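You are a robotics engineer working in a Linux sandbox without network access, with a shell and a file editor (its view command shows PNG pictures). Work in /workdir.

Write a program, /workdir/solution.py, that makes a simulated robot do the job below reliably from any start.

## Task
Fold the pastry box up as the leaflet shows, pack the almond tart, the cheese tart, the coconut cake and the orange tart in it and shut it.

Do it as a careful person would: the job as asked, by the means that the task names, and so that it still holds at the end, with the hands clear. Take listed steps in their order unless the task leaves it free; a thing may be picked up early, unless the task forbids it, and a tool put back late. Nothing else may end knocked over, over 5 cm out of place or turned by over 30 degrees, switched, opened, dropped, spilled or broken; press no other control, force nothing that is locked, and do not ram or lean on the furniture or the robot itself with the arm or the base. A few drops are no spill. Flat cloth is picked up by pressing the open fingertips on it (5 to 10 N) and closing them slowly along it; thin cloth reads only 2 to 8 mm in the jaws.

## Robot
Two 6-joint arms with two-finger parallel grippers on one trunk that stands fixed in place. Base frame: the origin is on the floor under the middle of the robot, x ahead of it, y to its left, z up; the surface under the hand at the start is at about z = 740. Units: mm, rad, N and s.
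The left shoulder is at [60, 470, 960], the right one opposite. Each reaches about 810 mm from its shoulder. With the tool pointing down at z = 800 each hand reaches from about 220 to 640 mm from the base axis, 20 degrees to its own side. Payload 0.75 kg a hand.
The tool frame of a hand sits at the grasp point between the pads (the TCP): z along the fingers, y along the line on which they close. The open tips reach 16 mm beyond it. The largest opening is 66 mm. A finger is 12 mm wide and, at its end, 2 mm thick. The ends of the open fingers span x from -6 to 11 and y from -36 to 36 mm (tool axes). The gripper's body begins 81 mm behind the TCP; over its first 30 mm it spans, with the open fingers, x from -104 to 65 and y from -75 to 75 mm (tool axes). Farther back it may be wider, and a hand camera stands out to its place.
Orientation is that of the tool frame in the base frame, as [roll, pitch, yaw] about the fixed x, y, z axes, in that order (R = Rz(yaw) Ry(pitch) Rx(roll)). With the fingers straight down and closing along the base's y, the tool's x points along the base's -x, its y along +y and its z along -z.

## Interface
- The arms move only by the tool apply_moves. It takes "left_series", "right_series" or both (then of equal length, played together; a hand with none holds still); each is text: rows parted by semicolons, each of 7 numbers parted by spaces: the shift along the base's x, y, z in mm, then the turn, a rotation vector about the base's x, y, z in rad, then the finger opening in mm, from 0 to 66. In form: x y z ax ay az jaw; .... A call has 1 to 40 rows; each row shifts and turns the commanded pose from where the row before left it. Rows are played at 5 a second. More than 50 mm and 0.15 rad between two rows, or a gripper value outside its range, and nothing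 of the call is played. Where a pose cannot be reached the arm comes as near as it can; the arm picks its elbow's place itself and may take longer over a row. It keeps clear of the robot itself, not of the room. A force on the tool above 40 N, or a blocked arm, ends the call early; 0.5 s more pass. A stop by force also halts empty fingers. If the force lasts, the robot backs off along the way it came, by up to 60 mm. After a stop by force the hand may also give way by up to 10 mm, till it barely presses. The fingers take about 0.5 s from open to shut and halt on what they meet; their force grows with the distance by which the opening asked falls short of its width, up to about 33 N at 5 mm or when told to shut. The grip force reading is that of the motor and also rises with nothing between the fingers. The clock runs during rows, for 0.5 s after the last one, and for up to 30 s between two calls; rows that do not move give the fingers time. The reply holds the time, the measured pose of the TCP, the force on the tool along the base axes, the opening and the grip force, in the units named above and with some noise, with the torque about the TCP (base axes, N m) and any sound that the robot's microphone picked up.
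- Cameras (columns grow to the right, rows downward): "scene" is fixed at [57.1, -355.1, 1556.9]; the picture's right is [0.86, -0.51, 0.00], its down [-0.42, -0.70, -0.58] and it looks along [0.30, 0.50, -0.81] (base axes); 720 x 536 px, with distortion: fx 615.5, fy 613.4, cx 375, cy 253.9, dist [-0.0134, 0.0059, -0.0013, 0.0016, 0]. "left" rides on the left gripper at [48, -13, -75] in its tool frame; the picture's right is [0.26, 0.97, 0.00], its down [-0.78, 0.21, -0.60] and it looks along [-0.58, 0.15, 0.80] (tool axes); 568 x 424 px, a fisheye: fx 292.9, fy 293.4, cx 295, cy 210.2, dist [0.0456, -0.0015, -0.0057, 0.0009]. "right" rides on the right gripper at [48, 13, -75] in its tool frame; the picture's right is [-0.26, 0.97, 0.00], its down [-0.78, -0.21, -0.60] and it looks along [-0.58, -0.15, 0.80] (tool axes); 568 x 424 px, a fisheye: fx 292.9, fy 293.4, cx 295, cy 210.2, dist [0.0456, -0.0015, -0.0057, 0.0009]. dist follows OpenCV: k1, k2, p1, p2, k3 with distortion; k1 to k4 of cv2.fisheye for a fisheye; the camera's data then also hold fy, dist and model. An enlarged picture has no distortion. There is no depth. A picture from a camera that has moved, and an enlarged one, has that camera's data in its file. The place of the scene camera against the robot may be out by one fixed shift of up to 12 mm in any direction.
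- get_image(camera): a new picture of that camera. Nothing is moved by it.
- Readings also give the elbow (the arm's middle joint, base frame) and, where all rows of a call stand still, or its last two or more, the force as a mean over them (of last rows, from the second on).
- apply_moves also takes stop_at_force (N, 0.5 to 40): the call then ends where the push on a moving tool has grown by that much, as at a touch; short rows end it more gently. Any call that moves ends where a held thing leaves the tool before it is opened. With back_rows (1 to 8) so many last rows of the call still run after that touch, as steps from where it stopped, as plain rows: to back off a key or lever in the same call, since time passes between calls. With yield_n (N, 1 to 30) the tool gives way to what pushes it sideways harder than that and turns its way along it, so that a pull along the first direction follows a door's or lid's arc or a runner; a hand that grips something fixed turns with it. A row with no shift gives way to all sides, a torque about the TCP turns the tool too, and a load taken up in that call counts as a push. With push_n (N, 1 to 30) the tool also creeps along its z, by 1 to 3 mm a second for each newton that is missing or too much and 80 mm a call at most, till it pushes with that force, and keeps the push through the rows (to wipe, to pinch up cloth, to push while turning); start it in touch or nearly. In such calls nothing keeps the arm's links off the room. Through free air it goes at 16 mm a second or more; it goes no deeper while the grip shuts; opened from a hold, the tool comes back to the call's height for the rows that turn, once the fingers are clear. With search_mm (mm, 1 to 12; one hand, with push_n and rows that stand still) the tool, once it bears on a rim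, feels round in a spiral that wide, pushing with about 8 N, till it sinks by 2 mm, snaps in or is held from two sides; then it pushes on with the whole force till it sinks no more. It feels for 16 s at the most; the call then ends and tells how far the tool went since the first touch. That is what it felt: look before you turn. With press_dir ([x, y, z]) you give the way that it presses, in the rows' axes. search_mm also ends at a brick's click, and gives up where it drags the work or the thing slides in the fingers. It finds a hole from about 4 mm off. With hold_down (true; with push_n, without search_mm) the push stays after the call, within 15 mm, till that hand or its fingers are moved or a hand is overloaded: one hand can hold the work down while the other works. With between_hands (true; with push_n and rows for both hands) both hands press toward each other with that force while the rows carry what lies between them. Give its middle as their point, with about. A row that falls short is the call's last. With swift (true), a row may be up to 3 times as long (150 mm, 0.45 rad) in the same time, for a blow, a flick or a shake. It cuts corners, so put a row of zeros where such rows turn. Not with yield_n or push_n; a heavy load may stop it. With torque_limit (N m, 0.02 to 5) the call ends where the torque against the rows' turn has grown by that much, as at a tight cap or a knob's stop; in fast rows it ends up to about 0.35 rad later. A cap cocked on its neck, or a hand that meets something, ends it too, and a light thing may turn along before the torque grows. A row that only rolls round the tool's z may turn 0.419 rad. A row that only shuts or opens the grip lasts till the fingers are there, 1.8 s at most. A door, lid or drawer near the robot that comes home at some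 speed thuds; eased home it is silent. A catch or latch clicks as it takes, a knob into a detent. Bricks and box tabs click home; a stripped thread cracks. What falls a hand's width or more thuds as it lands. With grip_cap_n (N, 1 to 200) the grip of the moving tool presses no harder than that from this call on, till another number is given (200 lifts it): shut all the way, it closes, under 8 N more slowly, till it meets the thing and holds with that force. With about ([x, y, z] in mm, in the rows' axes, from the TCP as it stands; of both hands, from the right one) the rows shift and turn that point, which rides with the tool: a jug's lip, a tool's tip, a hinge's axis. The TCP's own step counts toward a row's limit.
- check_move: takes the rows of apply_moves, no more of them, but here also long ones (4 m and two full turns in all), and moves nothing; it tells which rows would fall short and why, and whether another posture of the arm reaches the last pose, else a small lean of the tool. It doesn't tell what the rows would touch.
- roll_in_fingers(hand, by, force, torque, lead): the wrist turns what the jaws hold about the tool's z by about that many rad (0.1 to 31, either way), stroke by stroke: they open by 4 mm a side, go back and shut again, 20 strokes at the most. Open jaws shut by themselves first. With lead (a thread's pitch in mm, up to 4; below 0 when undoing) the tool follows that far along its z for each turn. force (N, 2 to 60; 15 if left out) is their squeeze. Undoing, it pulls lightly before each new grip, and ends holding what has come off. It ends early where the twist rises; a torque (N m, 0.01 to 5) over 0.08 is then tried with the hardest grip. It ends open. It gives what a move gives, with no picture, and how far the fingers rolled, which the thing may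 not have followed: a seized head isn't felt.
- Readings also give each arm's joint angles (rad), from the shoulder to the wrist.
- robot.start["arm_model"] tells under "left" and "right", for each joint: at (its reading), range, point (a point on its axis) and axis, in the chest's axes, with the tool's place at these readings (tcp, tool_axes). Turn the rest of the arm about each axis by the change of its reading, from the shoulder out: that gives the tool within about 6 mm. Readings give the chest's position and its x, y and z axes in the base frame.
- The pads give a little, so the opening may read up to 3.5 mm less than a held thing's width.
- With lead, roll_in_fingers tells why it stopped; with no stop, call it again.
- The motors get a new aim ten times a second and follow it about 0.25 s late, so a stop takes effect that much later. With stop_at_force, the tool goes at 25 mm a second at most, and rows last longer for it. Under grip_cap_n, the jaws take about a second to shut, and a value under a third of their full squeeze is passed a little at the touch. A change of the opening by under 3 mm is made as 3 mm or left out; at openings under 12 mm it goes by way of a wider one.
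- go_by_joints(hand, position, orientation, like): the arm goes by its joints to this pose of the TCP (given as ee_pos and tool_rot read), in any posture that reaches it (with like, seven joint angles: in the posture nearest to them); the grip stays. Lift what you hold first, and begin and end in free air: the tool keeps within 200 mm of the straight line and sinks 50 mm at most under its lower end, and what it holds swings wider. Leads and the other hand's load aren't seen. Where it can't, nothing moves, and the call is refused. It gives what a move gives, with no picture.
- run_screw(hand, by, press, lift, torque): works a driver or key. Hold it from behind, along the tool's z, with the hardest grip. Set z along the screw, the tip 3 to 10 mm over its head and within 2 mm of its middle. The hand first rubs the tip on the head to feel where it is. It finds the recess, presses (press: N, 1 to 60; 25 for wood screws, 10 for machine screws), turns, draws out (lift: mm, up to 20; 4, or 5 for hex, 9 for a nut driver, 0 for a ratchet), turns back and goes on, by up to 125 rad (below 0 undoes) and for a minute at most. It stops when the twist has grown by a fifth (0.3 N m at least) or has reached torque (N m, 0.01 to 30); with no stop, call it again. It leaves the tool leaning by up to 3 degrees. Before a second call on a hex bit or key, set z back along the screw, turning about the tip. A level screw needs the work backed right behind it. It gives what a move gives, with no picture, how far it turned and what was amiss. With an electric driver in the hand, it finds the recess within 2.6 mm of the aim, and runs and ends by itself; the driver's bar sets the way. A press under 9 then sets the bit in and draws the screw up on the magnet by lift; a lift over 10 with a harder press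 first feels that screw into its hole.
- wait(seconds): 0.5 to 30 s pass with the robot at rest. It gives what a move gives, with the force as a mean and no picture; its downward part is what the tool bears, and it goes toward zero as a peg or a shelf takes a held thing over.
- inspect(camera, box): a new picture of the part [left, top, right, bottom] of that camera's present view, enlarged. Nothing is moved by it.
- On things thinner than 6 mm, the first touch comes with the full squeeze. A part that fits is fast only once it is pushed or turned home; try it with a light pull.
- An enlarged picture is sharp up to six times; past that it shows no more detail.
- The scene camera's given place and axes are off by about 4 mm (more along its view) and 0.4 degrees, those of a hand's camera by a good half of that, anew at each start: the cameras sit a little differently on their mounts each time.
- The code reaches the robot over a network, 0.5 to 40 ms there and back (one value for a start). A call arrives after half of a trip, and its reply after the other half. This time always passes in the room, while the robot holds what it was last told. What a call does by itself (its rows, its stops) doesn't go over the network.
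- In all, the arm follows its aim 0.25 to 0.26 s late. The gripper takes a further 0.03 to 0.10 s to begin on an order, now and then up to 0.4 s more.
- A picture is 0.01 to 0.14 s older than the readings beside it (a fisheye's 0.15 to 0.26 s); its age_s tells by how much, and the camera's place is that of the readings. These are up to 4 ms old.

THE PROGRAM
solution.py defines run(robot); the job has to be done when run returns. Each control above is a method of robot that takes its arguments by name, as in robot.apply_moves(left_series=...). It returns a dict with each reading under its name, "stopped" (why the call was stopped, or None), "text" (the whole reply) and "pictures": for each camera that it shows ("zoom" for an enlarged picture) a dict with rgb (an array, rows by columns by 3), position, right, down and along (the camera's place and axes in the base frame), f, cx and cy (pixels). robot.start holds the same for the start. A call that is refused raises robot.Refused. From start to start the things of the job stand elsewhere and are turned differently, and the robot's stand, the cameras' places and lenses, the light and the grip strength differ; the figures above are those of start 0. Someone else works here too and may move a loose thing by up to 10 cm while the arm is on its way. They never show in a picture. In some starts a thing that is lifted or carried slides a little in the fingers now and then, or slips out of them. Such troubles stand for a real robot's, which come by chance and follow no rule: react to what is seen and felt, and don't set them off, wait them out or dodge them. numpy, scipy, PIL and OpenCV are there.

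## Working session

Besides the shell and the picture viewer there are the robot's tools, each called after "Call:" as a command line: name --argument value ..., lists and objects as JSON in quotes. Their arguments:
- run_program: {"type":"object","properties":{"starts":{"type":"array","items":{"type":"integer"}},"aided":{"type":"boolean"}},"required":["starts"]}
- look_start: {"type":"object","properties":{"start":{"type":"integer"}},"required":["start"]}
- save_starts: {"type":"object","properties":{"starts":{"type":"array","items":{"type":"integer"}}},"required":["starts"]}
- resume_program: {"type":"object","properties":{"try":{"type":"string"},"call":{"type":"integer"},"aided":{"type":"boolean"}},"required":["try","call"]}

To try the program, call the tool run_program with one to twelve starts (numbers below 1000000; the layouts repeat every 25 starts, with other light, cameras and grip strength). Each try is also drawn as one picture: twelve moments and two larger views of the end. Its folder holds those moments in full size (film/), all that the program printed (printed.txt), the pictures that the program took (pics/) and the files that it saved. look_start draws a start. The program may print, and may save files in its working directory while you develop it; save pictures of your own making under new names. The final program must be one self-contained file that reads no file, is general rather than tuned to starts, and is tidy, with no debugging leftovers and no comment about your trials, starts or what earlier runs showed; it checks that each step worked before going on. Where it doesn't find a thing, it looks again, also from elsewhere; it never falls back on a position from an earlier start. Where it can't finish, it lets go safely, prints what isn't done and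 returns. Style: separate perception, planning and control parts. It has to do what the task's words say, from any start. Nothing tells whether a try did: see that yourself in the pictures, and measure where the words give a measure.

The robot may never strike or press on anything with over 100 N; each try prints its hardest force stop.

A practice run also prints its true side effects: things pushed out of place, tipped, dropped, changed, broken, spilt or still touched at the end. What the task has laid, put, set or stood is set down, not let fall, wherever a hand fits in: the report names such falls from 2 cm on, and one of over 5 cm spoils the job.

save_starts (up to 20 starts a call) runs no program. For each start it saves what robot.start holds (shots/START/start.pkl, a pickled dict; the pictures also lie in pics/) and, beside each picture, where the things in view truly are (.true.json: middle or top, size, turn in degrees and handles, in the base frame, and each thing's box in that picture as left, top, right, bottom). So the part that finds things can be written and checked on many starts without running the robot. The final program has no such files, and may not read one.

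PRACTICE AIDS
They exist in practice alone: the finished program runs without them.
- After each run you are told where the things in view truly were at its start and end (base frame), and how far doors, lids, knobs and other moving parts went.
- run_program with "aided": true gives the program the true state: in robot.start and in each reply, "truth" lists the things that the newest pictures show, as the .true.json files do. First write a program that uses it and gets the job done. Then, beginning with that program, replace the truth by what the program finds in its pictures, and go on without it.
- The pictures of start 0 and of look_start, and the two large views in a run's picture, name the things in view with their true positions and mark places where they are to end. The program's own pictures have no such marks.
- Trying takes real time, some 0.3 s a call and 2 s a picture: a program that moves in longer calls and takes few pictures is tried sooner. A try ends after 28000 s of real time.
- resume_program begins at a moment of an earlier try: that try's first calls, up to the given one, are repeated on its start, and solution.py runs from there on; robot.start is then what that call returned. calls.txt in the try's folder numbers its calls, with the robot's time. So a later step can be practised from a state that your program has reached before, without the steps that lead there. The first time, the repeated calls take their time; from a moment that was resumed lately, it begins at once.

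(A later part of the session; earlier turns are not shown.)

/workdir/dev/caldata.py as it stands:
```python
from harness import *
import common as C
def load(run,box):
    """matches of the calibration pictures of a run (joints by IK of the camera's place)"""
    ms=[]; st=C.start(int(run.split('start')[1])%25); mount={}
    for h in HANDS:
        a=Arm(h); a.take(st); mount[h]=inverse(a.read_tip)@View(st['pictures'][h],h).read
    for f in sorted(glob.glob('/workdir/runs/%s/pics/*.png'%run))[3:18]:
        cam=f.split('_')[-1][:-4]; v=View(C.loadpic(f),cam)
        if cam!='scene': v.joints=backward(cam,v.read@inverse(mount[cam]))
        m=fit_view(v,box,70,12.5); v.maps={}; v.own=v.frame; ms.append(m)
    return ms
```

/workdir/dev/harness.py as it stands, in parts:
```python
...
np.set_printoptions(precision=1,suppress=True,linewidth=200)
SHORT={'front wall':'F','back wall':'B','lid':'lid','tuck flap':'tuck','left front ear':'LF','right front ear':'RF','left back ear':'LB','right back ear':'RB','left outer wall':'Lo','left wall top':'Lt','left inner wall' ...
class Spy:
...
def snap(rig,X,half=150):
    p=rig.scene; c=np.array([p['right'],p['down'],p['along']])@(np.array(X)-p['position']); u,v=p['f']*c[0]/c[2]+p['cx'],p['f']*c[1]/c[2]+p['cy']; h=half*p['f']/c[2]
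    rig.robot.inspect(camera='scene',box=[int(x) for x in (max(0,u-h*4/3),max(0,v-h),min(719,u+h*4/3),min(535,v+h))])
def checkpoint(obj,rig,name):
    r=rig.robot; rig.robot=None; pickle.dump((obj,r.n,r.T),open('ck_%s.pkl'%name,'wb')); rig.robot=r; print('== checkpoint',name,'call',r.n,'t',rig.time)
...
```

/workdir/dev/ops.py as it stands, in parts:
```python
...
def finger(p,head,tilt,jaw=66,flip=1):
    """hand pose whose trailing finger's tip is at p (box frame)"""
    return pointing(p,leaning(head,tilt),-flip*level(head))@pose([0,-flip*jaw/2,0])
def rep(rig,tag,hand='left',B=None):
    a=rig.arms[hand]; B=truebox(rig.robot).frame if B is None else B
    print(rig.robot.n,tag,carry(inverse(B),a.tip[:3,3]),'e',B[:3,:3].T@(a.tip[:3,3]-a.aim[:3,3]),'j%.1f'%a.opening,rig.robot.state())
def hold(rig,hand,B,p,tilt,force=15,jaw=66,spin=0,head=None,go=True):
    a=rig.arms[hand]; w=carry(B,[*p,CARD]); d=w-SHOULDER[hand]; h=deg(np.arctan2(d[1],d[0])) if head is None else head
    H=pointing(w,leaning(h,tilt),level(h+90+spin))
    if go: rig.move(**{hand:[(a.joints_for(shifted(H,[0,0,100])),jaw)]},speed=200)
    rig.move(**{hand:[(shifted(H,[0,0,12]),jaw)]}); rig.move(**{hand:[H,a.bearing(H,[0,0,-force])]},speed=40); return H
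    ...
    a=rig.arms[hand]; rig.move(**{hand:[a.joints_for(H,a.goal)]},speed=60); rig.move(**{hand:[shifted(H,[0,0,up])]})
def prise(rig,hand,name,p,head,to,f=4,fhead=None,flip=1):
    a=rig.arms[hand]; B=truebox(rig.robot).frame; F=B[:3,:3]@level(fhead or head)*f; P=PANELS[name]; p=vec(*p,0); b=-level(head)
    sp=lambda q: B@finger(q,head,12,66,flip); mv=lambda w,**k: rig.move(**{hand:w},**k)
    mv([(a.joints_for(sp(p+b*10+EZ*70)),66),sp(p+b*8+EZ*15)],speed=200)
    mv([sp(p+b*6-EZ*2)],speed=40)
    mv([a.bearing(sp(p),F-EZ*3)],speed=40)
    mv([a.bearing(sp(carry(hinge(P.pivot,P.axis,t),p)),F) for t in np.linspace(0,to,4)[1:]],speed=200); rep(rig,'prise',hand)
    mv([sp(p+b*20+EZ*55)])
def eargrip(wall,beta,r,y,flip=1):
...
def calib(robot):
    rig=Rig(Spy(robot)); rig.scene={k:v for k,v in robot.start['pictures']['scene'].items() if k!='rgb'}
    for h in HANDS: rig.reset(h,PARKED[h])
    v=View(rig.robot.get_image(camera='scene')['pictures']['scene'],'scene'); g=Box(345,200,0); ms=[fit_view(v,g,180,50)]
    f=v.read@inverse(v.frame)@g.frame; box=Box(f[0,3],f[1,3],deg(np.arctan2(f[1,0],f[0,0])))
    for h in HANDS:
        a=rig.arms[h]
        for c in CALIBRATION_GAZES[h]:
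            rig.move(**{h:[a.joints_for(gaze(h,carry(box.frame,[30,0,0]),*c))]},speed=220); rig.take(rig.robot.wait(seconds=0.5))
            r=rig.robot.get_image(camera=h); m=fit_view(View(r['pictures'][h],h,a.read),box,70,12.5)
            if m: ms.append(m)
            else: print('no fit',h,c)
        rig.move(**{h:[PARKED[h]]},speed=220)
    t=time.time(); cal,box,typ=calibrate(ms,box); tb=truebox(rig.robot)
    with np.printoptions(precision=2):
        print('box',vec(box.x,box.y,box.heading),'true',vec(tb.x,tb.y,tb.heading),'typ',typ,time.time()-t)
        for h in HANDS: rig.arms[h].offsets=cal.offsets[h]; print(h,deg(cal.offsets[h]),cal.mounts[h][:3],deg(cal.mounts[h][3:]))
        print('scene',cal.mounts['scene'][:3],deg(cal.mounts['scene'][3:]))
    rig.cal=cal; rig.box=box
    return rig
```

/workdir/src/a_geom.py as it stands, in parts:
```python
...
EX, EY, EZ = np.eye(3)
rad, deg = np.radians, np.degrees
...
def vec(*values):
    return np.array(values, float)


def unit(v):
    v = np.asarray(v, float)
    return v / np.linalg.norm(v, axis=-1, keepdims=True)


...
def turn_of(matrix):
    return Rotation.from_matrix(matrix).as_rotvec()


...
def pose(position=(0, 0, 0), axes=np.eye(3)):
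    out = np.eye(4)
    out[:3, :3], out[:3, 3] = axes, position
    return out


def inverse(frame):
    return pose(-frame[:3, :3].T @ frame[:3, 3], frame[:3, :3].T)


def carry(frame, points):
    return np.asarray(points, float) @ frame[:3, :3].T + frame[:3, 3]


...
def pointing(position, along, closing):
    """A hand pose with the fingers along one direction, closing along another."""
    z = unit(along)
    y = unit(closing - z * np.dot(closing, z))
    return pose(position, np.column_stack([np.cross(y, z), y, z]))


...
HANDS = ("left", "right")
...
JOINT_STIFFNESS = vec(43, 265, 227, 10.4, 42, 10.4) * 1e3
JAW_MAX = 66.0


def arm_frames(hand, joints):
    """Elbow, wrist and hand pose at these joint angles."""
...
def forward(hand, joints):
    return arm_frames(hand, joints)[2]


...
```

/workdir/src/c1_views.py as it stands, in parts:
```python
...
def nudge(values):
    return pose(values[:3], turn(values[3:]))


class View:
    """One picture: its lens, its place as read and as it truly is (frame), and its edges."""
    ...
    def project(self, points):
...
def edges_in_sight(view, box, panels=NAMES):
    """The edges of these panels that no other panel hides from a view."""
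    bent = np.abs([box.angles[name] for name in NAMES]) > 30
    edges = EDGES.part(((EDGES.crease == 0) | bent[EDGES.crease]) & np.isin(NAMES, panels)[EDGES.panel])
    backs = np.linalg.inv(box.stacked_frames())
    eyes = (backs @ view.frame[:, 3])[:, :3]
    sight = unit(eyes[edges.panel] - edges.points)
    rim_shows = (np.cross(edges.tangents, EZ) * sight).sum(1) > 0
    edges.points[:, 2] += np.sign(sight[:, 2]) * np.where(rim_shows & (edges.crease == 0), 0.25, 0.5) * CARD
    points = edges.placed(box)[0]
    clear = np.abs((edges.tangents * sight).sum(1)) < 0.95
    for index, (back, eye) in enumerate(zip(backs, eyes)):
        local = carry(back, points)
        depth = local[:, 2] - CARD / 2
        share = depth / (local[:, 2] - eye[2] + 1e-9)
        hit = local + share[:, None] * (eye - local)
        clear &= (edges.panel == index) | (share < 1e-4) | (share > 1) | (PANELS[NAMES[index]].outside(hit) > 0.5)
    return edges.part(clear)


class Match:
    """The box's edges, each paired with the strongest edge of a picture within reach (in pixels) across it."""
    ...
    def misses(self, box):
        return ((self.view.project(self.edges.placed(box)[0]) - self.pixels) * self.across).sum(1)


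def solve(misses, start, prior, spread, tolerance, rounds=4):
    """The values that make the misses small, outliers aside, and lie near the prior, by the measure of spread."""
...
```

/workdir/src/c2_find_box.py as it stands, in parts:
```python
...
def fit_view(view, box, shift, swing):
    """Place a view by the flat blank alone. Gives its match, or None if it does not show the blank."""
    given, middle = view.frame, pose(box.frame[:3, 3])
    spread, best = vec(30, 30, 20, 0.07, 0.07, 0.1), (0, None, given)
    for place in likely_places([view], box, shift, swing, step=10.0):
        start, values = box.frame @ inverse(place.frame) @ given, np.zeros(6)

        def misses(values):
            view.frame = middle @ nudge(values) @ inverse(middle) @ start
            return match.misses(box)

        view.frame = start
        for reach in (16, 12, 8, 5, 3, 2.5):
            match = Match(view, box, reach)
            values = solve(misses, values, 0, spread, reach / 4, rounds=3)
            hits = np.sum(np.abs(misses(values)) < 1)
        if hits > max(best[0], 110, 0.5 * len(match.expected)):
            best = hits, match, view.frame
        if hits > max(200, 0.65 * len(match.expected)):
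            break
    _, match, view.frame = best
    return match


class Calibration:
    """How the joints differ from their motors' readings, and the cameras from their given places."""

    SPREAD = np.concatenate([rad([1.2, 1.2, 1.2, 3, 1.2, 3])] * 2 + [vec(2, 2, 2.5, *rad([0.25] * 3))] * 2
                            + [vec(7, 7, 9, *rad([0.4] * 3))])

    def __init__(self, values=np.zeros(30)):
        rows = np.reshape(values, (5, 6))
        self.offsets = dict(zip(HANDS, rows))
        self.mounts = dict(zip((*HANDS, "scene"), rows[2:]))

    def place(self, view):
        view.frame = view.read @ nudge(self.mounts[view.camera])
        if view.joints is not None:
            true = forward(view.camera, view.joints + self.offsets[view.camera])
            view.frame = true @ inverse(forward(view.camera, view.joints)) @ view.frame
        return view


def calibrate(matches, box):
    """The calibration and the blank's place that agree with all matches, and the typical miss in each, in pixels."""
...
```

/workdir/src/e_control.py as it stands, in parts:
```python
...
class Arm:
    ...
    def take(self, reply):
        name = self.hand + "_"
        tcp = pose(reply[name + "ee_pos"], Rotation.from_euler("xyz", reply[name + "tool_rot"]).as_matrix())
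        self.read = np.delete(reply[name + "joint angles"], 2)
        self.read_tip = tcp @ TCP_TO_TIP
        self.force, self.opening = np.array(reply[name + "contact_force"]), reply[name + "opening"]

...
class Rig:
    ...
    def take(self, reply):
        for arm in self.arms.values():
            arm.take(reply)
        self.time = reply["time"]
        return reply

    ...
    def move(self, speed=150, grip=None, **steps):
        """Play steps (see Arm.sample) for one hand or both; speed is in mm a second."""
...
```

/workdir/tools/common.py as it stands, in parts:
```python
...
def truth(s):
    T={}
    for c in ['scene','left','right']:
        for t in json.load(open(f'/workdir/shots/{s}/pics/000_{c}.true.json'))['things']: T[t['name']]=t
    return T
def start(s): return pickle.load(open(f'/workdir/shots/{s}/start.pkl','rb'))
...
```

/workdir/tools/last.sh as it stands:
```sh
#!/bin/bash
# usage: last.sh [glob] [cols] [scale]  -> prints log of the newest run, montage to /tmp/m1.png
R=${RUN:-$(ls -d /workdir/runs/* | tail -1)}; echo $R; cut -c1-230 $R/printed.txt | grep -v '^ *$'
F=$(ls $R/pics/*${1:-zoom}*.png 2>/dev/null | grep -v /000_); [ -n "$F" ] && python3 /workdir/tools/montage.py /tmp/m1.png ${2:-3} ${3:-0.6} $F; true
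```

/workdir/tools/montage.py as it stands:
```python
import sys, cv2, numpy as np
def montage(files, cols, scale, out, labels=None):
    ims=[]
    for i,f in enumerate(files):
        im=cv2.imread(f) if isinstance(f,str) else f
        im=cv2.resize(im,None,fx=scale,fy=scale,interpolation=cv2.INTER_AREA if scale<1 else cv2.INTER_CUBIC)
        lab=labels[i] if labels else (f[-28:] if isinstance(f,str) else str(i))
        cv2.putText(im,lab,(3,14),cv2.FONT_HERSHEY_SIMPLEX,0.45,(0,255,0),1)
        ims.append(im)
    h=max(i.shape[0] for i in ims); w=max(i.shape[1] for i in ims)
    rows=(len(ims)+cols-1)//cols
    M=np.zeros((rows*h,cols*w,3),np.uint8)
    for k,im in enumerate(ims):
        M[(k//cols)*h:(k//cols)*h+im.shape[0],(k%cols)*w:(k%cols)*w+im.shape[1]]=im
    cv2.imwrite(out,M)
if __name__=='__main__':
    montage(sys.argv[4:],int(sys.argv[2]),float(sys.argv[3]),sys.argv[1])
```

View /tmp/m1.png

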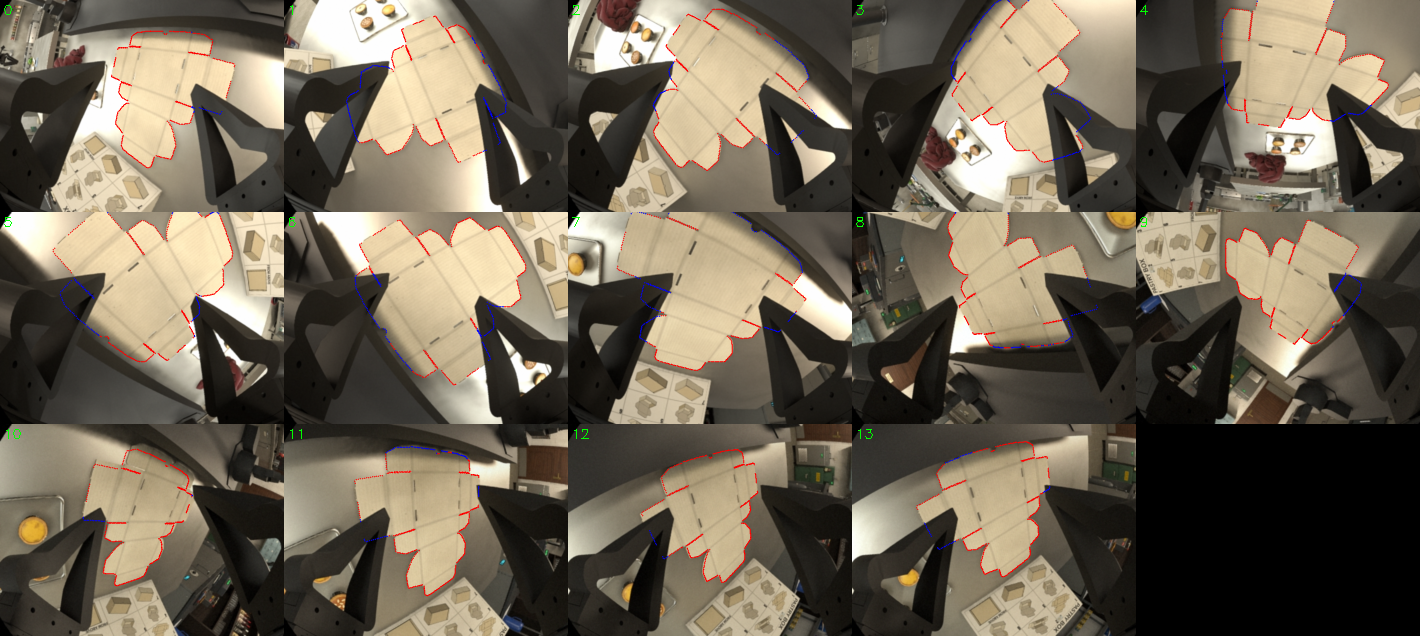

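```bash
cd /workdir; python3 - <<'E'
s=open('src/c1_views.py').read()
s=s.replace("""    clear = np.abs((edges.tangents * sight).sum(1)) < 0.95
""","""    rays = view.frame[:3, 3] - points
    clear = np.abs((edges.tangents * sight).sum(1)) < 0.95
    for height in (TABLE + 40, STAND_TOP):
        clear &= points[:, 0] + rays[:, 0] * np.maximum(height - points[:, 2], 0) / np.maximum(rays[:, 2], 1) > STAND_X + 8
""")
open('src/c1_views.py','w').write(s)
s=open('src/a_geom.py').read()
s=s.replace("JAW_MAX = 66.0\n","JAW_MAX = 66.0\nSTAND_X, STAND_TOP = 187.0, 835.0\n")
open('src/a_geom.py','w').write(s)
E
cat > /tmp/t4.py <<'E'
import sys; sys.path.insert(0,'/workdir/dev')
from caldata import *
import caldata
np.set_printoptions(precision=2)
def grav(h,q):
    def U(q):
        e,w,t=arm_frames(h,q); return 9.81e-3*(.75*e[2]+.35*w[2]+.9*(w+t[:3,2]*85-t[:3,0]*10)[2])
    return -np.array([U(q+d)-U(q) for d in 1e-5*np.eye(6)])/1e-5
def test(ms,true):
    cal,b,typ=calibrate(ms,true)
    for r in (5,3,2.5):
        ms=[Match(m.view,b,r) for m in ms]; cal,b,typ=calibrate(ms,b)
    print('plain',vec(b.x-true.x,b.y-true.y,b.heading-true.heading),typ.mean())
    v0=np.r_[b.x,b.y,b.heading,cal.offsets['left'],cal.offsets['right'],cal.mounts['left'],cal.mounts['right'],cal.mounts['scene'],np.zeros(15)]
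    for m in ms:
        if m.view.joints is not None: m.g=grav(m.view.camera,m.view.joints)
        m.p0=m.edges.points.copy(); m.f0=m.view.focal.copy()
    def f(v):
        bb=true.at(*v[:3]); out=[]
        for m in ms:
            c=Calibration(v[3:33].copy())
            if m.view.joints is not None: c.offsets[m.view.camera]+=rad(v[33:39]*m.g+v[39:45]*np.tanh(m.g/.05)); m.view.focal=m.f0*(1+v[47]/100)
            m.edges.points=m.p0+v[45]*np.cross(m.edges.tangents,EZ)+v[46]*EZ
            c.place(m.view); out.append(m.misses(bb))
        return np.concatenate(out)
    for name,sp in (('none',[0]*15),('grow',[0]*12+[1,0,0]),('grow,z',[0]*12+[1,3,0]),('grow,f',[0]*12+[1,0,1]),('flex',[.5]*6+[0]*6+[1,0,0]),('play',[0]*6+[.5]*6+[1,0,0]),('all',[.5]*12+[1,0,1])):
        v=solve(f,v0,np.r_[v0[:3],np.zeros(45)],np.r_[50,50,20,Calibration.SPREAD,np.maximum(sp,1e-4)],1.,rounds=8); r=f(v)
        print(name,v[:3]-[true.x,true.y,true.heading],'cost %.1f'%np.log1p(r*r).sum(),v[33:],'\n    L',deg(v[3:9]),v[15:18],'R',deg(v[9:15]),v[21:24])
true=Box(307.4,180.2,0.4); test(load('032_start0',true),true)
true=Box(355.7,138,14.6); test([m for m in load('004_start3',true) if m],true)
E
python3 /tmp/t4.py
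```

```text
plain [-3.98 -1.67  0.12] 0.49656497468102
none [-3.96 -1.14  0.19] cost 1483.1 [ 0. -0. -0.  0. -0.  0.  0.  0. -0.  0.  0.  0. -0. -0.  0.] 
    L [-0.02  0.67 -0.75  1.12  1.36 -1.53] [-1.48  1.53 -1.46] R [ 1.35  0.45 -0.62 -3.52  0.62  5.23] [ 0.66 -0.02  1.37]
grow [-3.8  -1.01  0.22] cost 1380.8 [ 0.   -0.   -0.    0.    0.    0.    0.    0.   -0.    0.    0.    0.   -0.46  0.    0.  ] 
    L [-0.04  0.64 -0.75  1.11  1.38 -1.51] [-1.61  1.14 -0.5 ] R [ 1.37  0.55 -0.72 -3.52  0.64  5.2 ] [ 0.81 -0.08  1.84]
grow,z [-3.85 -1.04  0.22] cost 1381.3 [ 0.   -0.   -0.    0.    0.    0.    0.    0.   -0.    0.    0.    0.   -0.46  0.19  0.  ] 
    L [-0.03  0.61 -0.74  1.11  1.39 -1.51] [-1.6   1.16 -0.54] R [ 1.37  0.53 -0.71 -3.52  0.65  5.21] [ 0.82 -0.07  1.8 ]
grow,f [-3.57 -0.87  0.24] cost 1359.5 [ 0.   -0.   -0.    0.    0.    0.    0.    0.   -0.    0.    0.    0.   -0.47  0.    0.5 ] 
    L [-0.08  0.58 -0.73  1.11  1.38 -1.52] [-1.59  1.3  -2.18] R [ 1.35  0.49 -0.68 -3.52  0.64  5.16] [0.7  0.05 0.34]
flex [-3.46 -0.81  0.23] cost 1367.5 [ 0.   -0.02 -0.12  0.08  0.08  0.28  0.    0.   -0.   -0.    0.    0.   -0.47 -0.    0.  ] 
    L [-0.12  0.68 -0.36  1.14  1.41 -1.6 ] [-1.55  1.08 -0.14] R [ 1.33  0.68 -0.34 -3.46  0.69  5.12] [ 0.69 -0.14  2.21]
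play [-3.93 -0.97  0.23] cost 1372.9 [ 0.   -0.   -0.    0.   -0.    0.    0.    0.13 -0.18  0.03  0.02  0.07 -0.46 -0.    0.  ] 
    L [-0.05  0.4  -0.53  1.13  1.41 -1.53] [-1.59  1.07 -0.15] R [ 1.38  0.35 -0.51 -3.54  0.66  5.22] [ 0.84 -0.06  2.18]
all [-3.22 -0.62  0.26] cost 1343.0 [ 0.   -0.02 -0.11  0.09  0.06  0.02  0.    0.15 -0.08  0.    0.01  0.07 -0.47 -0.    0.49] 
    L [-0.18  0.43 -0.25  1.16  1.44 -1.62] [-1.56  1.21 -1.68] R [ 1.31  0.45 -0.23 -3.47  0.7   5.08] [0.66 0.05 0.87]
plain [-3.55 -3.79 -0.11] 0.48094540838463407
none [-3.84 -3.73 -0.11] cost 891.0 [ 0. -0.  0. -0.  0.  0.  0.  0.  0. -0.  0.  0. -0.  0.  0.] 
    L [-0.    0.06  0.1   1.1   0.59 -5.16] [ 0.71 -2.53  0.71] R [0. 0. 0. 0. 0. 0.] [0. 0. 0.]
grow [-3.76 -3.75 -0.11] cost 896.9 [ 0.   -0.    0.   -0.    0.    0.    0.    0.    0.   -0.    0.    0.   -0.12  0.    0.  ] 
    L [ 0.    0.07  0.09  1.1   0.59 -5.16] [ 0.77 -2.55  0.81] R [0. 0. 0. 0. 0. 0.] [0. 0. 0.]
grow,z [-4.07 -3.63 -0.1 ] cost 889.2 [ 0.    0.    0.   -0.   -0.    0.    0.   -0.    0.   -0.   -0.    0.   -0.14  1.38  0.  ] 
    L [-0.   -0.15  0.23  1.12  0.62 -5.16] [ 0.7  -2.39  0.65] R [0. 0. 0. 0. 0. 0.] [0. 0. 0.]
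grow,f [-3.76 -3.76 -0.11] cost 897.0 [ 0.   -0.    0.   -0.    0.    0.    0.    0.    0.   -0.    0.    0.   -0.12  0.    0.11] 
    L [ 0.    0.07  0.09  1.1   0.59 -5.16] [ 0.77 -2.55  0.48] R [0. 0. 0. 0. 0. 0.] [0. 0. 0.]
flex [-3.55 -3.73 -0.13] cost 884.5 [ 0.   -0.03  0.07 -0.03 -0.07  0.07  0.    0.   -0.   -0.   -0.    0.   -0.13  0.    0.  ] 
    L [ 0.    0.29 -0.19  1.08  0.58 -5.18] [ 0.78 -2.49  0.72] R [0. 0. 0. 0. 0. 0.] [0. 0. 0.]
play [-3.58 -3.8  -0.13] cost 890.9 [ 0.   -0.    0.    0.   -0.   -0.    0.    0.02  0.   -0.01 -0.    0.09 -0.12  0.    0.  ] 
    L [ 0.    0.1   0.03  1.09  0.6  -5.18] [ 0.79 -2.47  0.68] R [0. 0. 0. 0. 0. 0.] [0. 0. 0.]
all [-3.64 -3.61 -0.14] cost 881.7 [ 0.   -0.02  0.08  0.06 -0.04 -0.01  0.    0.04 -0.03 -0.02 -0.01  0.05 -0.13  0.    0.  ] 
    L [ 0.    0.21 -0.15  1.07  0.58 -5.19] [ 0.8  -2.47  0.71] R [0. 0. 0. 0. 0. 0.] [0. 0. 0.]
```

```bash
cd /workdir; cat > /tmp/t5.py <<'E'
import sys; sys.path.insert(0,'/workdir/dev')
from caldata import *
from montage import montage
ims=[]
for h in HANDS:
    fs=sorted(glob.glob('runs/032_start0/pics/*_%s.png'%h))[1:]; S=np.array([cv2.imread(f) for f in fs]); M=np.percentile(S,75,axis=0)
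    st=C.start(0); a=Arm(h); a.take(st); v=View(st['pictures'][h],h); v.frame=inverse(a.read_tip)@v.read
    M=(255*(M/255)**.6).astype(np.uint8)
    for sg in(-1,1):
        c=v.project(vec(0,sg*33,-12)).astype(int); k=4; o=c-55; im=cv2.resize(M[o[1]:o[1]+110,o[0]:o[0]+110],None,fx=k,fy=k,interpolation=cv2.INTER_CUBIC)
        for d in range(0,30,3):
            for u in(-1,1):
                for w in(0,1):
                    p=(v.project(vec(u*(5+.36*d),sg*(33+w*(1.5+.31*d)),-d))-o+.5)*k; cv2.circle(im,tuple(p.astype(int).tolist()),1,(0,0,255) if w==0 else (0,255,0),-1)
        ims.append(im)
montage(ims,4,.8,'/tmp/m1.png')
E
python3 /tmp/t5.py
```

```text
(no output)
```

View /tmp/m1.png

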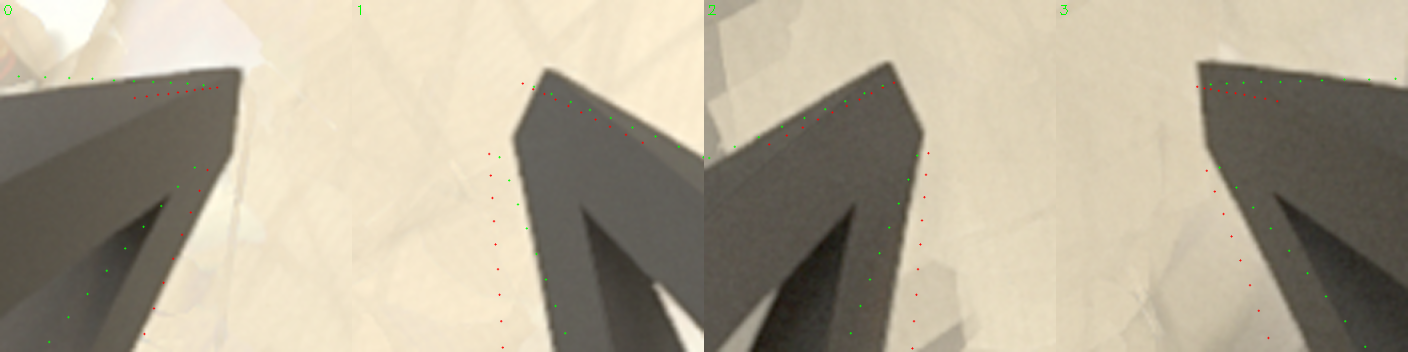

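```bash
cd /workdir; cat > /tmp/t6.py <<'E'
import sys; sys.path.insert(0,'/workdir/dev')
from caldata import *
np.set_printoptions(precision=2)
def model(g,jaw):
    xa,ta,sa,ua,xb,sb,z0=g; P=[];T=[]
    for s in(-1,1):
        for d in np.arange(2,24,1.5):
            P+=[(xa+sa*d,s*(jaw/2+ta+ua*d),z0-d),(xb-sb*d,s*jaw/2,z0-d)]; T+=[s*vec(-sa,-s*ua,1),s*vec(-sb,0,-1)]
        for u in np.linspace(.2,.8,8): P.append((xa+(xb-xa)*u,s*jaw/2,z0)); T.append(-s*EX)
    return np.array(P),np.array(T)
def match(v,g,reach):
    P,T=model(g,v.jaw); p=v.project(P); t=unit(v.project(P+.1*T)-p); n=t[:,::-1]*(1,-1); o=np.arange(-reach-2,reach+2,.1)
    L=cv2.remap(v.rgb.mean(2),np.float32(p[:,None]+n[:,None]*o[:,None]),None,cv2.INTER_LINEAR)
    s=-ndimage.gaussian_filter1d(L,6,axis=1,order=1)*10; j=(s*(abs(o)<reach)/(ndimage.minimum_filter1d(L,60,axis=1)+20)).argmax(1); ok=s[np.arange(len(s)),j]>3
    return p+n*o[j][:,None],n*ok[:,None]
V=[]
for s in range(25):
    st=C.start(s)
    for h in HANDS:
        a=Arm(h); a.take(st); v=View(st['pictures'][h],h); v.loc=v.frame=inverse(a.read_tip)@v.read; v.jaw=66; v.m=np.zeros(6); V.append(v)
g=vec(5,1.5,.36,.31,-5,.25,0)
def res(v,g,m): v.frame=v.loc@nudge(m); return ((v.project(model(g,v.jaw)[0])-v.px)*v.n).sum(1)
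for reach in (18,12,8,5,4,3,3,3):
    for v in V:
        v.frame=v.loc@nudge(v.m); v.px,v.n=match(v,g,reach); v.m=solve(lambda m:res(v,g,m),v.m,0,Calibration.SPREAD[12:18]*[1,1,1,.3,.3,.3],reach/4)
    # joint step
    def f(x): return np.concatenate([res(v,x[:7],v.m+np.r_[v.loc[:3,:3].T@(x[7:10]*[1,SIGN[v.camera],1]),0,0,0]) for v in V]+[10*(x[7:10]+np.mean([v.loc[:3,:3]@v.m[:3]*[1,SIGN[v.camera],1] for v in V],0))/10]*300)
    x=solve(f,np.r_[g,0,0,0],np.r_[g,0,0,0],vec(2,2,.1,.1,2,.1,2,2,2,2),reach/4); g=x[:7]
    for v in V: v.m[:3]+=v.loc[:3,:3].T@(x[7:10]*[1,SIGN[v.camera],1])
    print(g,x[7:],np.median(abs(f(np.r_[g,0,0,0])[:-900])))
M=np.array([v.m for v in V]); print(M[:,:3].mean(0),M[:,:3].std(0),deg(M[:,3:]).std(0)); print(M[[0,1,6,7],:3]); print(np.array([np.percentile(abs(res(v,g,v.m)),80) for v in V]))
E
python3 /tmp/t6.py
```

```text
[ 6.11  3.43  0.24  0.35 -3.42  0.18 -0.36] [ 0.53  0.18 -1.1 ] 1.0616530638177921
[ 6.14  2.91  0.23  0.34 -3.27  0.18 -0.31] [-0.12  0.02 -0.27] 0.4257124453948772
[ 6.3   2.5   0.23  0.35 -3.24  0.18 -0.33] [ 0.02 -0.    0.02] 0.3470608397091643
[ 6.42  2.2   0.22  0.36 -3.17  0.19 -0.35] [ 0.   -0.02  0.02] 0.2805635531885158
[ 6.47  2.09  0.22  0.38 -3.11  0.2  -0.37] [ 0.   -0.03  0.  ] 0.23752750601555855
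[ 6.48  2.08  0.22  0.38 -3.1   0.21 -0.37] [-0.01 -0.03  0.02] 0.19256625444549846
[ 6.49  2.09  0.22  0.39 -3.09  0.21 -0.39] [ 0.01 -0.02 -0.03] 0.1957581503561157
[ 6.49  2.1   0.22  0.39 -3.1   0.21 -0.4 ] [ 0.01 -0.01 -0.02] 0.19716419657572523
[-0.03  0.08  0.06] [1.81 1.92 2.05] [0.01 0.01 0.02]
[[-2.33  0.91 -1.39]
 [-0.27  1.39 -0.73]
 [ 1.68 -4.24 -0.56]
 [ 1.05  0.83 -2.25]]
[0.4  0.4  0.52 1.3  0.61 0.79 0.29 1.04 0.31 0.5  0.29 0.49 0.84 0.41 0.3  1.11 0.42 0.69 0.78 0.41 0.84 0.42 0.4  0.5  0.61 1.78 0.54 0.4  0.37 0.71 0.49 1.01 0.49 1.17 1.04 0.72 0.73 0.63 0.31
 0.44 0.3  0.81 0.55 0.75 0.3  0.4  0.31 0.22 0.3  1.63]
```

```bash
cd /workdir
python3 - <<'E'
s=open('src/c2_find_box.py').read()
i=s.index("class Calibration:")
s=s[:i]+'''def fit_mount(views):
    """How far a hand's camera sits from its given place, by the outline of the open fingertips in its pictures."""
    points, tangents = [], []
    for s in (-1, 1):
        for depth in np.arange(2, 24, 1.5):
            points += [(6.5 + 0.22 * depth, s * (35.1 + 0.39 * depth), -0.4 - depth),
                       (-3.1 - 0.21 * depth, s * 33, -0.4 - depth), (0.26 * depth - 1.6, s * 33, -0.4)]
            tangents += [(-0.22 * s, -0.39, s), (-0.21 * s, 0, -s), (-s, 0, 0)]
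    points, tangents = np.array(points), np.array(tangents)
    light = np.percentile([view.rgb.mean(2) for view in views], 70, axis=0).astype(np.float32)
    given = np.mean([inverse(forward(view.camera, view.joints)) @ view.read for view in views], 0)
    view, shift = copy.copy(views[0]), np.zeros(3)

    def pixels(shift, points=points):
        view.frame = given @ pose(shift)
        return view.project(points)

    for reach in (22, 16, 10, 6, 4, 3):
        across = unit(pixels(shift, points + 0.1 * tangents) - pixels(shift))[:, ::-1] * (1, -1)
        line = pixels(shift)[:, None] + across[:, None] * np.arange(-reach, reach, 0.1)[:, None]
        profile = cv2.remap(light, np.float32(line), None, cv2.INTER_LINEAR)
        found = line[np.arange(len(line)), ndimage.gaussian_filter1d(profile, 6, axis=1, order=1).argmin(1)]
        shift = solve(lambda shift: ((pixels(shift) - found) * across).sum(1), shift, 0, np.full(3, 3.0), reach / 3)
    return shift


class Calibration:
    """How the joints differ from their motors' readings, and the cameras from their given places."""

    SPREAD = np.concatenate([rad([1.2, 1.2, 1.2, 3, 1.2, 3])] * 2 + [vec(0.4, 0.4, 0.4, *rad([0.25] * 3))] * 2
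                            + [vec(7, 7, 9, *rad([0.4] * 3))])

    def __init__(self, values):
        rows = np.reshape(values, (5, 6))
        self.offsets = dict(zip(HANDS, rows))
        self.mounts = dict(zip((*HANDS, "scene"), rows[2:]))

    def place(self, view):
        view.frame = view.read @ nudge(self.mounts[view.camera])
        if view.joints is not None:
            true = forward(view.camera, view.joints + self.offsets[view.camera])
            view.frame = true @ inverse(forward(view.camera, view.joints)) @ view.frame
        return view


def calibrate(views, box):
    """The calibration and the blank's place that agree with views placed by the blank, and how well each agrees."""
    seen = [inverse(view.frame) @ box.frame for view in views]
    corners = vec((0, 150, 0), (0, -150, 0), (200, 0, 0), (-100, 0, 0))
    mounts = [(*fit_mount([view for view in views if view.camera == hand]), 0, 0, 0) for hand in HANDS]

    def apply(values):
        calibration = Calibration(values[4:])
        for view in views:
            calibration.place(view)
        return box.at(*values[:3])

    def corner_misses(values):
        goal = carry(apply(values).frame, corners)
        return np.ravel([carry(view.frame @ local, corners) - goal for view, local in zip(views, seen)])

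    def edge_misses(values):
        blank, bloom = apply(values), values[3]
        return np.concatenate([match.misses(blank) for match in matches]) + bloom

    values = prior = np.concatenate([(box.x, box.y, box.heading), np.zeros(13), *mounts, np.zeros(6)])
    spread = np.concatenate([(50, 50, 20, 0.3), Calibration.SPREAD])
    for tolerance in (20, 8, 3):
        values = solve(corner_misses, values, prior, spread * tolerance, tolerance)
    for reach in (5, 3, 2.5):
        matches = [Match(view, apply(values), reach) for view in views]
        values = solve(edge_misses, values, prior, spread / 2, 1.0, rounds=3)
    blank = apply(values)
    agreement = [np.sum(np.abs(match.misses(blank)) < 1.2) / max(len(match.expected), 1) for match in matches]
    return Calibration(values[4:]), blank, np.array(agreement)
'''
s=s.replace('''Gives its match, or None if it does not show the blank."""''','''Tells whether it shows the blank."""''')
s=s.replace("0.07, 0.07, 0.1), (0, None, given)","0.07, 0.07, 0.1), (0, given)").replace("best = hits, match, view.frame","best = hits, view.frame").replace("    _, match, view.frame = best\n    return match","    hits, view.frame = best\n    return hits > 0")
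open('src/c2_find_box.py','w').write(s)
s=open('src/a_geom.py').read()
s="import copy\n\n"+s
open('src/a_geom.py','w').write(s)
s=open('dev/ops.py').read()
s=s.replace("ms=[fit_view(v,g,180,50)]","fit_view(v,g,180,50); ms=[v]").replace("m=fit_view(View(r['pictures'][h],h,a.read),box,70,12.5)\n            if m:","m=View(r['pictures'][h],h,a.read)\n            if fit_view(m,box,70,12.5):")
open('dev/ops.py','w').write(s)
s=open('dev/caldata.py').read()
s=s.replace("ms.append(m)","ms+=[v]*int(m)")
open('dev/caldata.py','w').write(s)
E
cat > /tmp/t3.py <<'E'
import sys; sys.path.insert(0,'/workdir/dev')
from caldata import *
np.set_printoptions(precision=2)
box=Box(307.4,180.2,0.4); ms=load('032_start0',box); t=time.time()
cal,b,typ=calibrate(ms,box); print(b.x,b.y,b.heading,typ,time.time()-t)
for h in HANDS: print(h,deg(cal.offsets[h]),cal.mounts[h][:3],deg(cal.mounts[h][3:]))
f=open('runs/032_start0/moves.pkl','rb')
while 1:
    n,d=pickle.load(f)
    if n in(50,52,53): 
        for h in HANDS: print(n,h,carry(inverse(b.frame)@forward(h,d[h][2]+cal.offsets[h]),[[6.5,33,0],[-3,33,0],[6.5,-33,0],[-3,-33,0]]).ravel())
    if n==53: break
E
python3 /tmp/t3.py
```

```text
302.552829954061 178.36425726587652 0.6689974747722557 [0.97 0.9  0.9  0.91 0.96 0.9  0.88 0.92 0.85 0.87 0.96 0.93 0.91 0.91 0.88] 2.1572790145874023
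left [ 0.12  0.65 -0.69  1.14  1.32 -1.34] [-2.36  0.9  -1.25] [-0.07 -0.11 -0.08]
right [ 1.44  0.71 -0.79 -3.51  0.66  5.17] [-0.18  1.22 -0.53] [-0.2   0.06  0.04]
50 left [ 85.65 346.31 350.69  95.04 346.77 352.06  88.7  280.39 351.96  98.09 280.85 353.33]
50 right [ -33.04 -111.33    2.24  -29.67 -104.29    7.66   26.5  -139.82    2.25   29.86 -132.78    7.68]
52 left [ 85.14 157.56  -1.19  94.64 157.64  -1.29  85.8   93.03  12.64  95.3   93.11  12.54]
52 right [ -33.19 -111.82    1.9   -29.81 -104.77    7.3    26.32 -140.38    1.9    29.7  -133.33    7.3 ]
53 left [ 86.08 149.39  -0.45  95.57 149.57  -0.53  87.41  84.99  13.92  96.91  85.17  13.84]
53 right [ -33.33 -112.1     1.71  -29.93 -105.05    7.09   26.13 -140.75    1.63   29.53 -133.7     7.02]
```

```bash
cd /workdir; python3 - <<'E'
s=open('dev/ops.py').read()
s=s.replace("fhead=None,flip=1):","fhead=None,flip=1,wait=0):").replace("    mv([sp(p+b*20+EZ*55)])","    if wait: rig.take(rig.robot.wait(seconds=wait)); rep(rig,'held',hand)\n    mv([sp(p+b*20+EZ*55)])")
open('dev/ops.py','w').write(s)
E
cat > solution.py <<'E'
import sys; sys.path.insert(0,'/workdir/dev')
from ops import *
import ops
@guarded
def run(robot):
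    rig=calib(robot); L,R=rig.arms['left'],rig.arms['right']; B=rig.box.frame
    checkpoint(rig,rig,'cal')
    ops.truebox=lambda s: rig.box
    H=hold(rig,'right',B,(0,-125 if rig.box.y<250 else -190),35,18); rep(rig,'hold','right')
    prise(rig,'left','left back ear',(92,EAR_EDGE),-90,55,wait=15)
    snap(rig,carry(B,[90,120,20]),60); rep(rig,'free')
    f=lambda y,z: (B@finger([92,y,z],-90,20,0),0)
    rig.move(left=[f(175,25),f(150,12),f(125,22),f(90,38),f(62,33)],speed=80); rig.take(rig.robot.wait(seconds=15)); rep(rig,'held')
    rig.move(left=[f(90,38),f(135,30)],speed=60); snap(rig,carry(B,[90,120,20]),60); rep(rig,'free')
E
```

```text
(no output)
```

Call:
run_program --starts '[7]' --aided true

```text
start 7: the program ran to its end; ended at 102 s after 50 calls; force stops 0; side effects: pastry box right inner is still touched; picture: runs/033_start7/film.png
truly, at the start (base frame, mm): pastry box middle [371.0, 314.0, 741.0], turned -122.0 degrees; almond tart middle [505.0, -91.0, 755.0], turned -150.0 degrees; pastry box inside top [374.0, 312.0, 743.0], turned -122.0 degrees; cheese tart middle [460.0, -13.0, 755.0], turned -110.0 degrees; coconut cake middle [418.0, -141.0, 755.0], turned -70.0 degrees; orange tart middle [373.0, -63.0, 755.0], turned -30.0 degrees; pastry box right outer wall middle [306.0, 209.0, 741.0], turned to 0.0 degrees (shut 90.0, open 0.0); pastry box back wall middle [454.0, 263.0, 741.0], turned to -0.0 degrees (shut 90.0, open 0.0); pastry box right back ear middle [390.0, 162.0, 741.0], turned to 0.0 degrees (shut 90.0, open 0.0); pastry box right wall top middle [288.0, 180.0, 741.0], turned to 0.0 degrees (shut 90.0, open 0.0); pastry box right inner wall middle [271.0, 151.0, 741.0], turned to 0.0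 degrees (shut 90.0, open 0.0); pastry box front wall middle [288.0, 365.0, 741.0], turned to 0.0 degrees (shut 90.0, open 0.0); pastry box right front ear middle [227.0, 262.0, 741.0], turned to -0.0 degrees (shut 90.0, open 0.0); pastry box right lid wing middle [482.0, 123.0, 741.0], turned to 0.0 degrees (shut 90.0, open 0.0); pastry box lid middle [535.0, 214.0, 741.0], turned to 0.0 degrees (shut 90.0, open 0.0); pastry box left outer wall middle [436.0, 420.0, 741.0], turned to 0.0 degrees (shut 90.0, open 0.0)
truly, at the end (base frame, mm): pastry box middle [371.0, 314.0, 742.0], turned -122.0 degrees; almond tart middle [505.0, -91.0, 755.0], turned -150.0 degrees; pastry box inside top [374.0, 312.0, 743.0], turned -122.0 degrees; cheese tart middle [460.0, -13.0, 755.0], turned -110.0 degrees; coconut cake middle [418.0, -141.0, 755.0], turned -70.0 degrees; orange tart middle [373.0, -63.0, 755.0], turned -30.0 degrees; pastry box right inner wall middle [271.0, 151.0, 741.0], turned to 0.0 degrees (shut 90.0, open 0.0); pastry box right wall top middle [288.0, 180.0, 741.0], turned to 0.0 degrees (shut 90.0, open 0.0); pastry box right outer wall middle [306.0, 209.0, 741.0], turned to -0.0 degrees (shut 90.0, open 0.0); pastry box right front ear middle [227.0, 262.0, 741.0], turned to -0.0 degrees (shut 90.0, open 0.0); pastry box right back ear middle [390.0, 162.0, 742.0], turned to 0.0 degrees (shut 90.0, open 0.0); pastry box right lid wing middle [482.0, 123.0, 742.0], turned to 0.0 degrees (shut 90.0, open 0.0); pastry box front wall middle [288.0, 365.0, 741.0], turned to 0.0 degrees (shut 90.0, open 0.0); pastry box back wall middle [454.0, 263.0, 742.0], turned to -0.0 degrees (shut 90.0, open 0.0); pastry box lid middle [535.0, 214.0, 742.0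], turned to 0.0 degrees (shut 90.0, open 0.0); small baking tray middle [439.0, -77.0, 745.0], turned 120.0 degrees
truly, parts that move: pastry box right outer wall turns from 90 (shut) to 0 (open) degrees: 0 at the start, 0 to 0 on the way, -0 at the end; pastry box back wall turns from 90 (shut) to 0 (open) degrees: -0 at the start, -0 to -0 on the way, -0 at the end; pastry box right back ear turns from 90 (shut) to 0 (open) degrees: 0 at the start, 0 to 0 on the way, 0 at the end; pastry box right wall top turns from 90 (shut) to 0 (open) degrees: 0 at the start, 0 to 0 on the way, 0 at the end; pastry box right inner wall turns from 90 (shut) to 0 (open) degrees: 0 at the start, 0 to 0 on the way, 0 at the end; pastry box front wall turns from 90 (shut) to 0 (open) degrees: 0 at the start, 0 to 0 on the way, 0 at the end; pastry box right front ear turns from 90 (shut) to 0 (open) degrees: -0 at the start, -0 to -0 on the way, -0 at the end; pastry box right lid wing turns from 90 (shut) to 0 (open) degrees: 0 at the start, 0 to 0 on the way, 0 at the end
```

```bash
cd /workdir; tools/last.sh none
```

```text
/workdir/runs/033_start7
box [370.59 309.85 -32.12] true [371.04 314.29 -31.53] typ [0.23 0.95 0.97 0.94 0.94 0.96 0.94 0.91 0.91 0.94 0.94 0.91 0.97 0.94 0.94] 2.2499942779541016
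left [ 0.83  0.43 -0.3   0.12 -0.73  5.04] [3.48 1.83 1.82] [ 0.12 -0.03 -0.02]
right [ 0.64  0.16  0.04 -2.83  0.62  1.87] [ 1.37 -0.11 -3.46] [-0.14  0.3   0.18]
scene [ 0.82 -3.39  7.17] [ 0.21  0.   -0.09]
== checkpoint cal call 47 t 91.5
  call 50 NOTE None ["right hand out of reach, approached as far as the arm can: row 3 (row 3: the arm would meet the robot's body; short by 13.0 mm and 0.035 rad)"]
Traceback (most recent call last):
  File "/workdir/dev/harness.py", line 50, in run
    try: f(robot)
         ~^^^^^^^
  File "solution.py", line 9, in run
    H=hold(rig,'right',B,(0,-125 if rig.box.y<250 else -190),35,18); rep(rig,'hold','right')
  File "/workdir/dev/ops.py", line 12, in hold
    rig.move(**{hand:[(shifted(H,[0,0,12]),jaw)]}); rig.move(**{hand:[H,a.bearing(H,[0,0,-force])]},speed=40); return H
                                                    ~~~~~~~~^^^^^^^^^^^^^^^^^^^^^^^^^^^^^^^^^^^^^^^^^^^^^^^^^
  File "/workdir/dev/harness.py", line 72, in _logged
    try: return _move(self,*a,**k)
                ~~~~~^^^^^^^^^^^^^
  File "/workdir/src/e_control.py", line 130, in move
    raise Failed(f"a move ended early: {reply['stopped']}")
harness.Failed: a move ended early: None
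```

```bash
cd /workdir
python3 - <<'E'
import sys; sys.path.insert(0,'tools')
from common import *
for s in range(25):
    T=truth(s); b=T['pastry box']; P=np.array([T[k]['centre'][:2] for k in T if 'tart' in k or 'cake' in k])
    print(s,[int(x) for x in b['centre'][:2]],int(b['yaw']+90),P.mean(0).round(),end=' | ')
E
python3 - <<'E'
s=open('/workdir/solution.py').read()
s=s.replace("    ops.truebox=","""    def ok(x,z,y=-250):
        c=R.command; T=pointing([x,y,z],-EZ,EY)@inverse(TCP_TO_TIP); up=vec(x,y,1000)
        rows=' '.join('%.4f'%v for v in (*(up-c[:3,3]),*turn_of(T[:3,:3]@c[:3,:3].T),66))+';'+' '.join('%.4f'%v for v in (*(T[:3,3]-up),0,0,0,66))
        print(x,z,rig.robot.check_move(right_series=rows)['text'][:200])
    for x in (150,190,205,220,235,250,265): ok(x,700)
    ops.truebox=""")
open('/workdir/solution.py','w').write(s)
E
python3 tools/montage.py /tmp/m1.png 2 0.7 runs/033_start7/pics/0*_scene.png
```

```text
0 [307, 180] 0 [ 434. -184.] | 1 [311, 190] 37 [ 383. -146.] | 2 [382, 119] 27 [ 395. -235.] | 3 [356, 138] 15 [ 392. -254.] | 4 [392, 252] 34 [ 461. -132.] | 5 [391, 218] 27 [ 382. -128.] | 6 [324, 266] 0 [ 383. -106.] | 7 [371, 314] -32 [439. -77.] | 8 [317, 289] 18 [333. -74.] | 9 [392, 125] 28 [ 532. -250.] | 10 [317, 126] 20 [ 305. -214.] | 11 [394, 248] 11 [ 443. -124.] | 12 [370, 218] 23 [ 372. -116.] | 13 [298, 160] -5 [ 378. -228.] | 14 [307, 248] -31 [ 381. -147.] | 15 [331, 312] -3 [356. -70.] | 16 [320, 123] 7 [ 320. -244.] | 17 [325, 208] -16 [ 376. -133.] | 18 [337, 141] -26 [ 402. -232.] | 19 [340, 333] -27 [ 358. -150.] | 20 [355, 163] 15 [ 376. -244.] | 21 [354, 265] -25 [ 378. -142.] | 22 [344, 112] -22 [ 406. -223.] | 23 [303, 73] -10 [ 392. -281.] | 24 [327, 240] 31 [ 411. -140.] | 
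```

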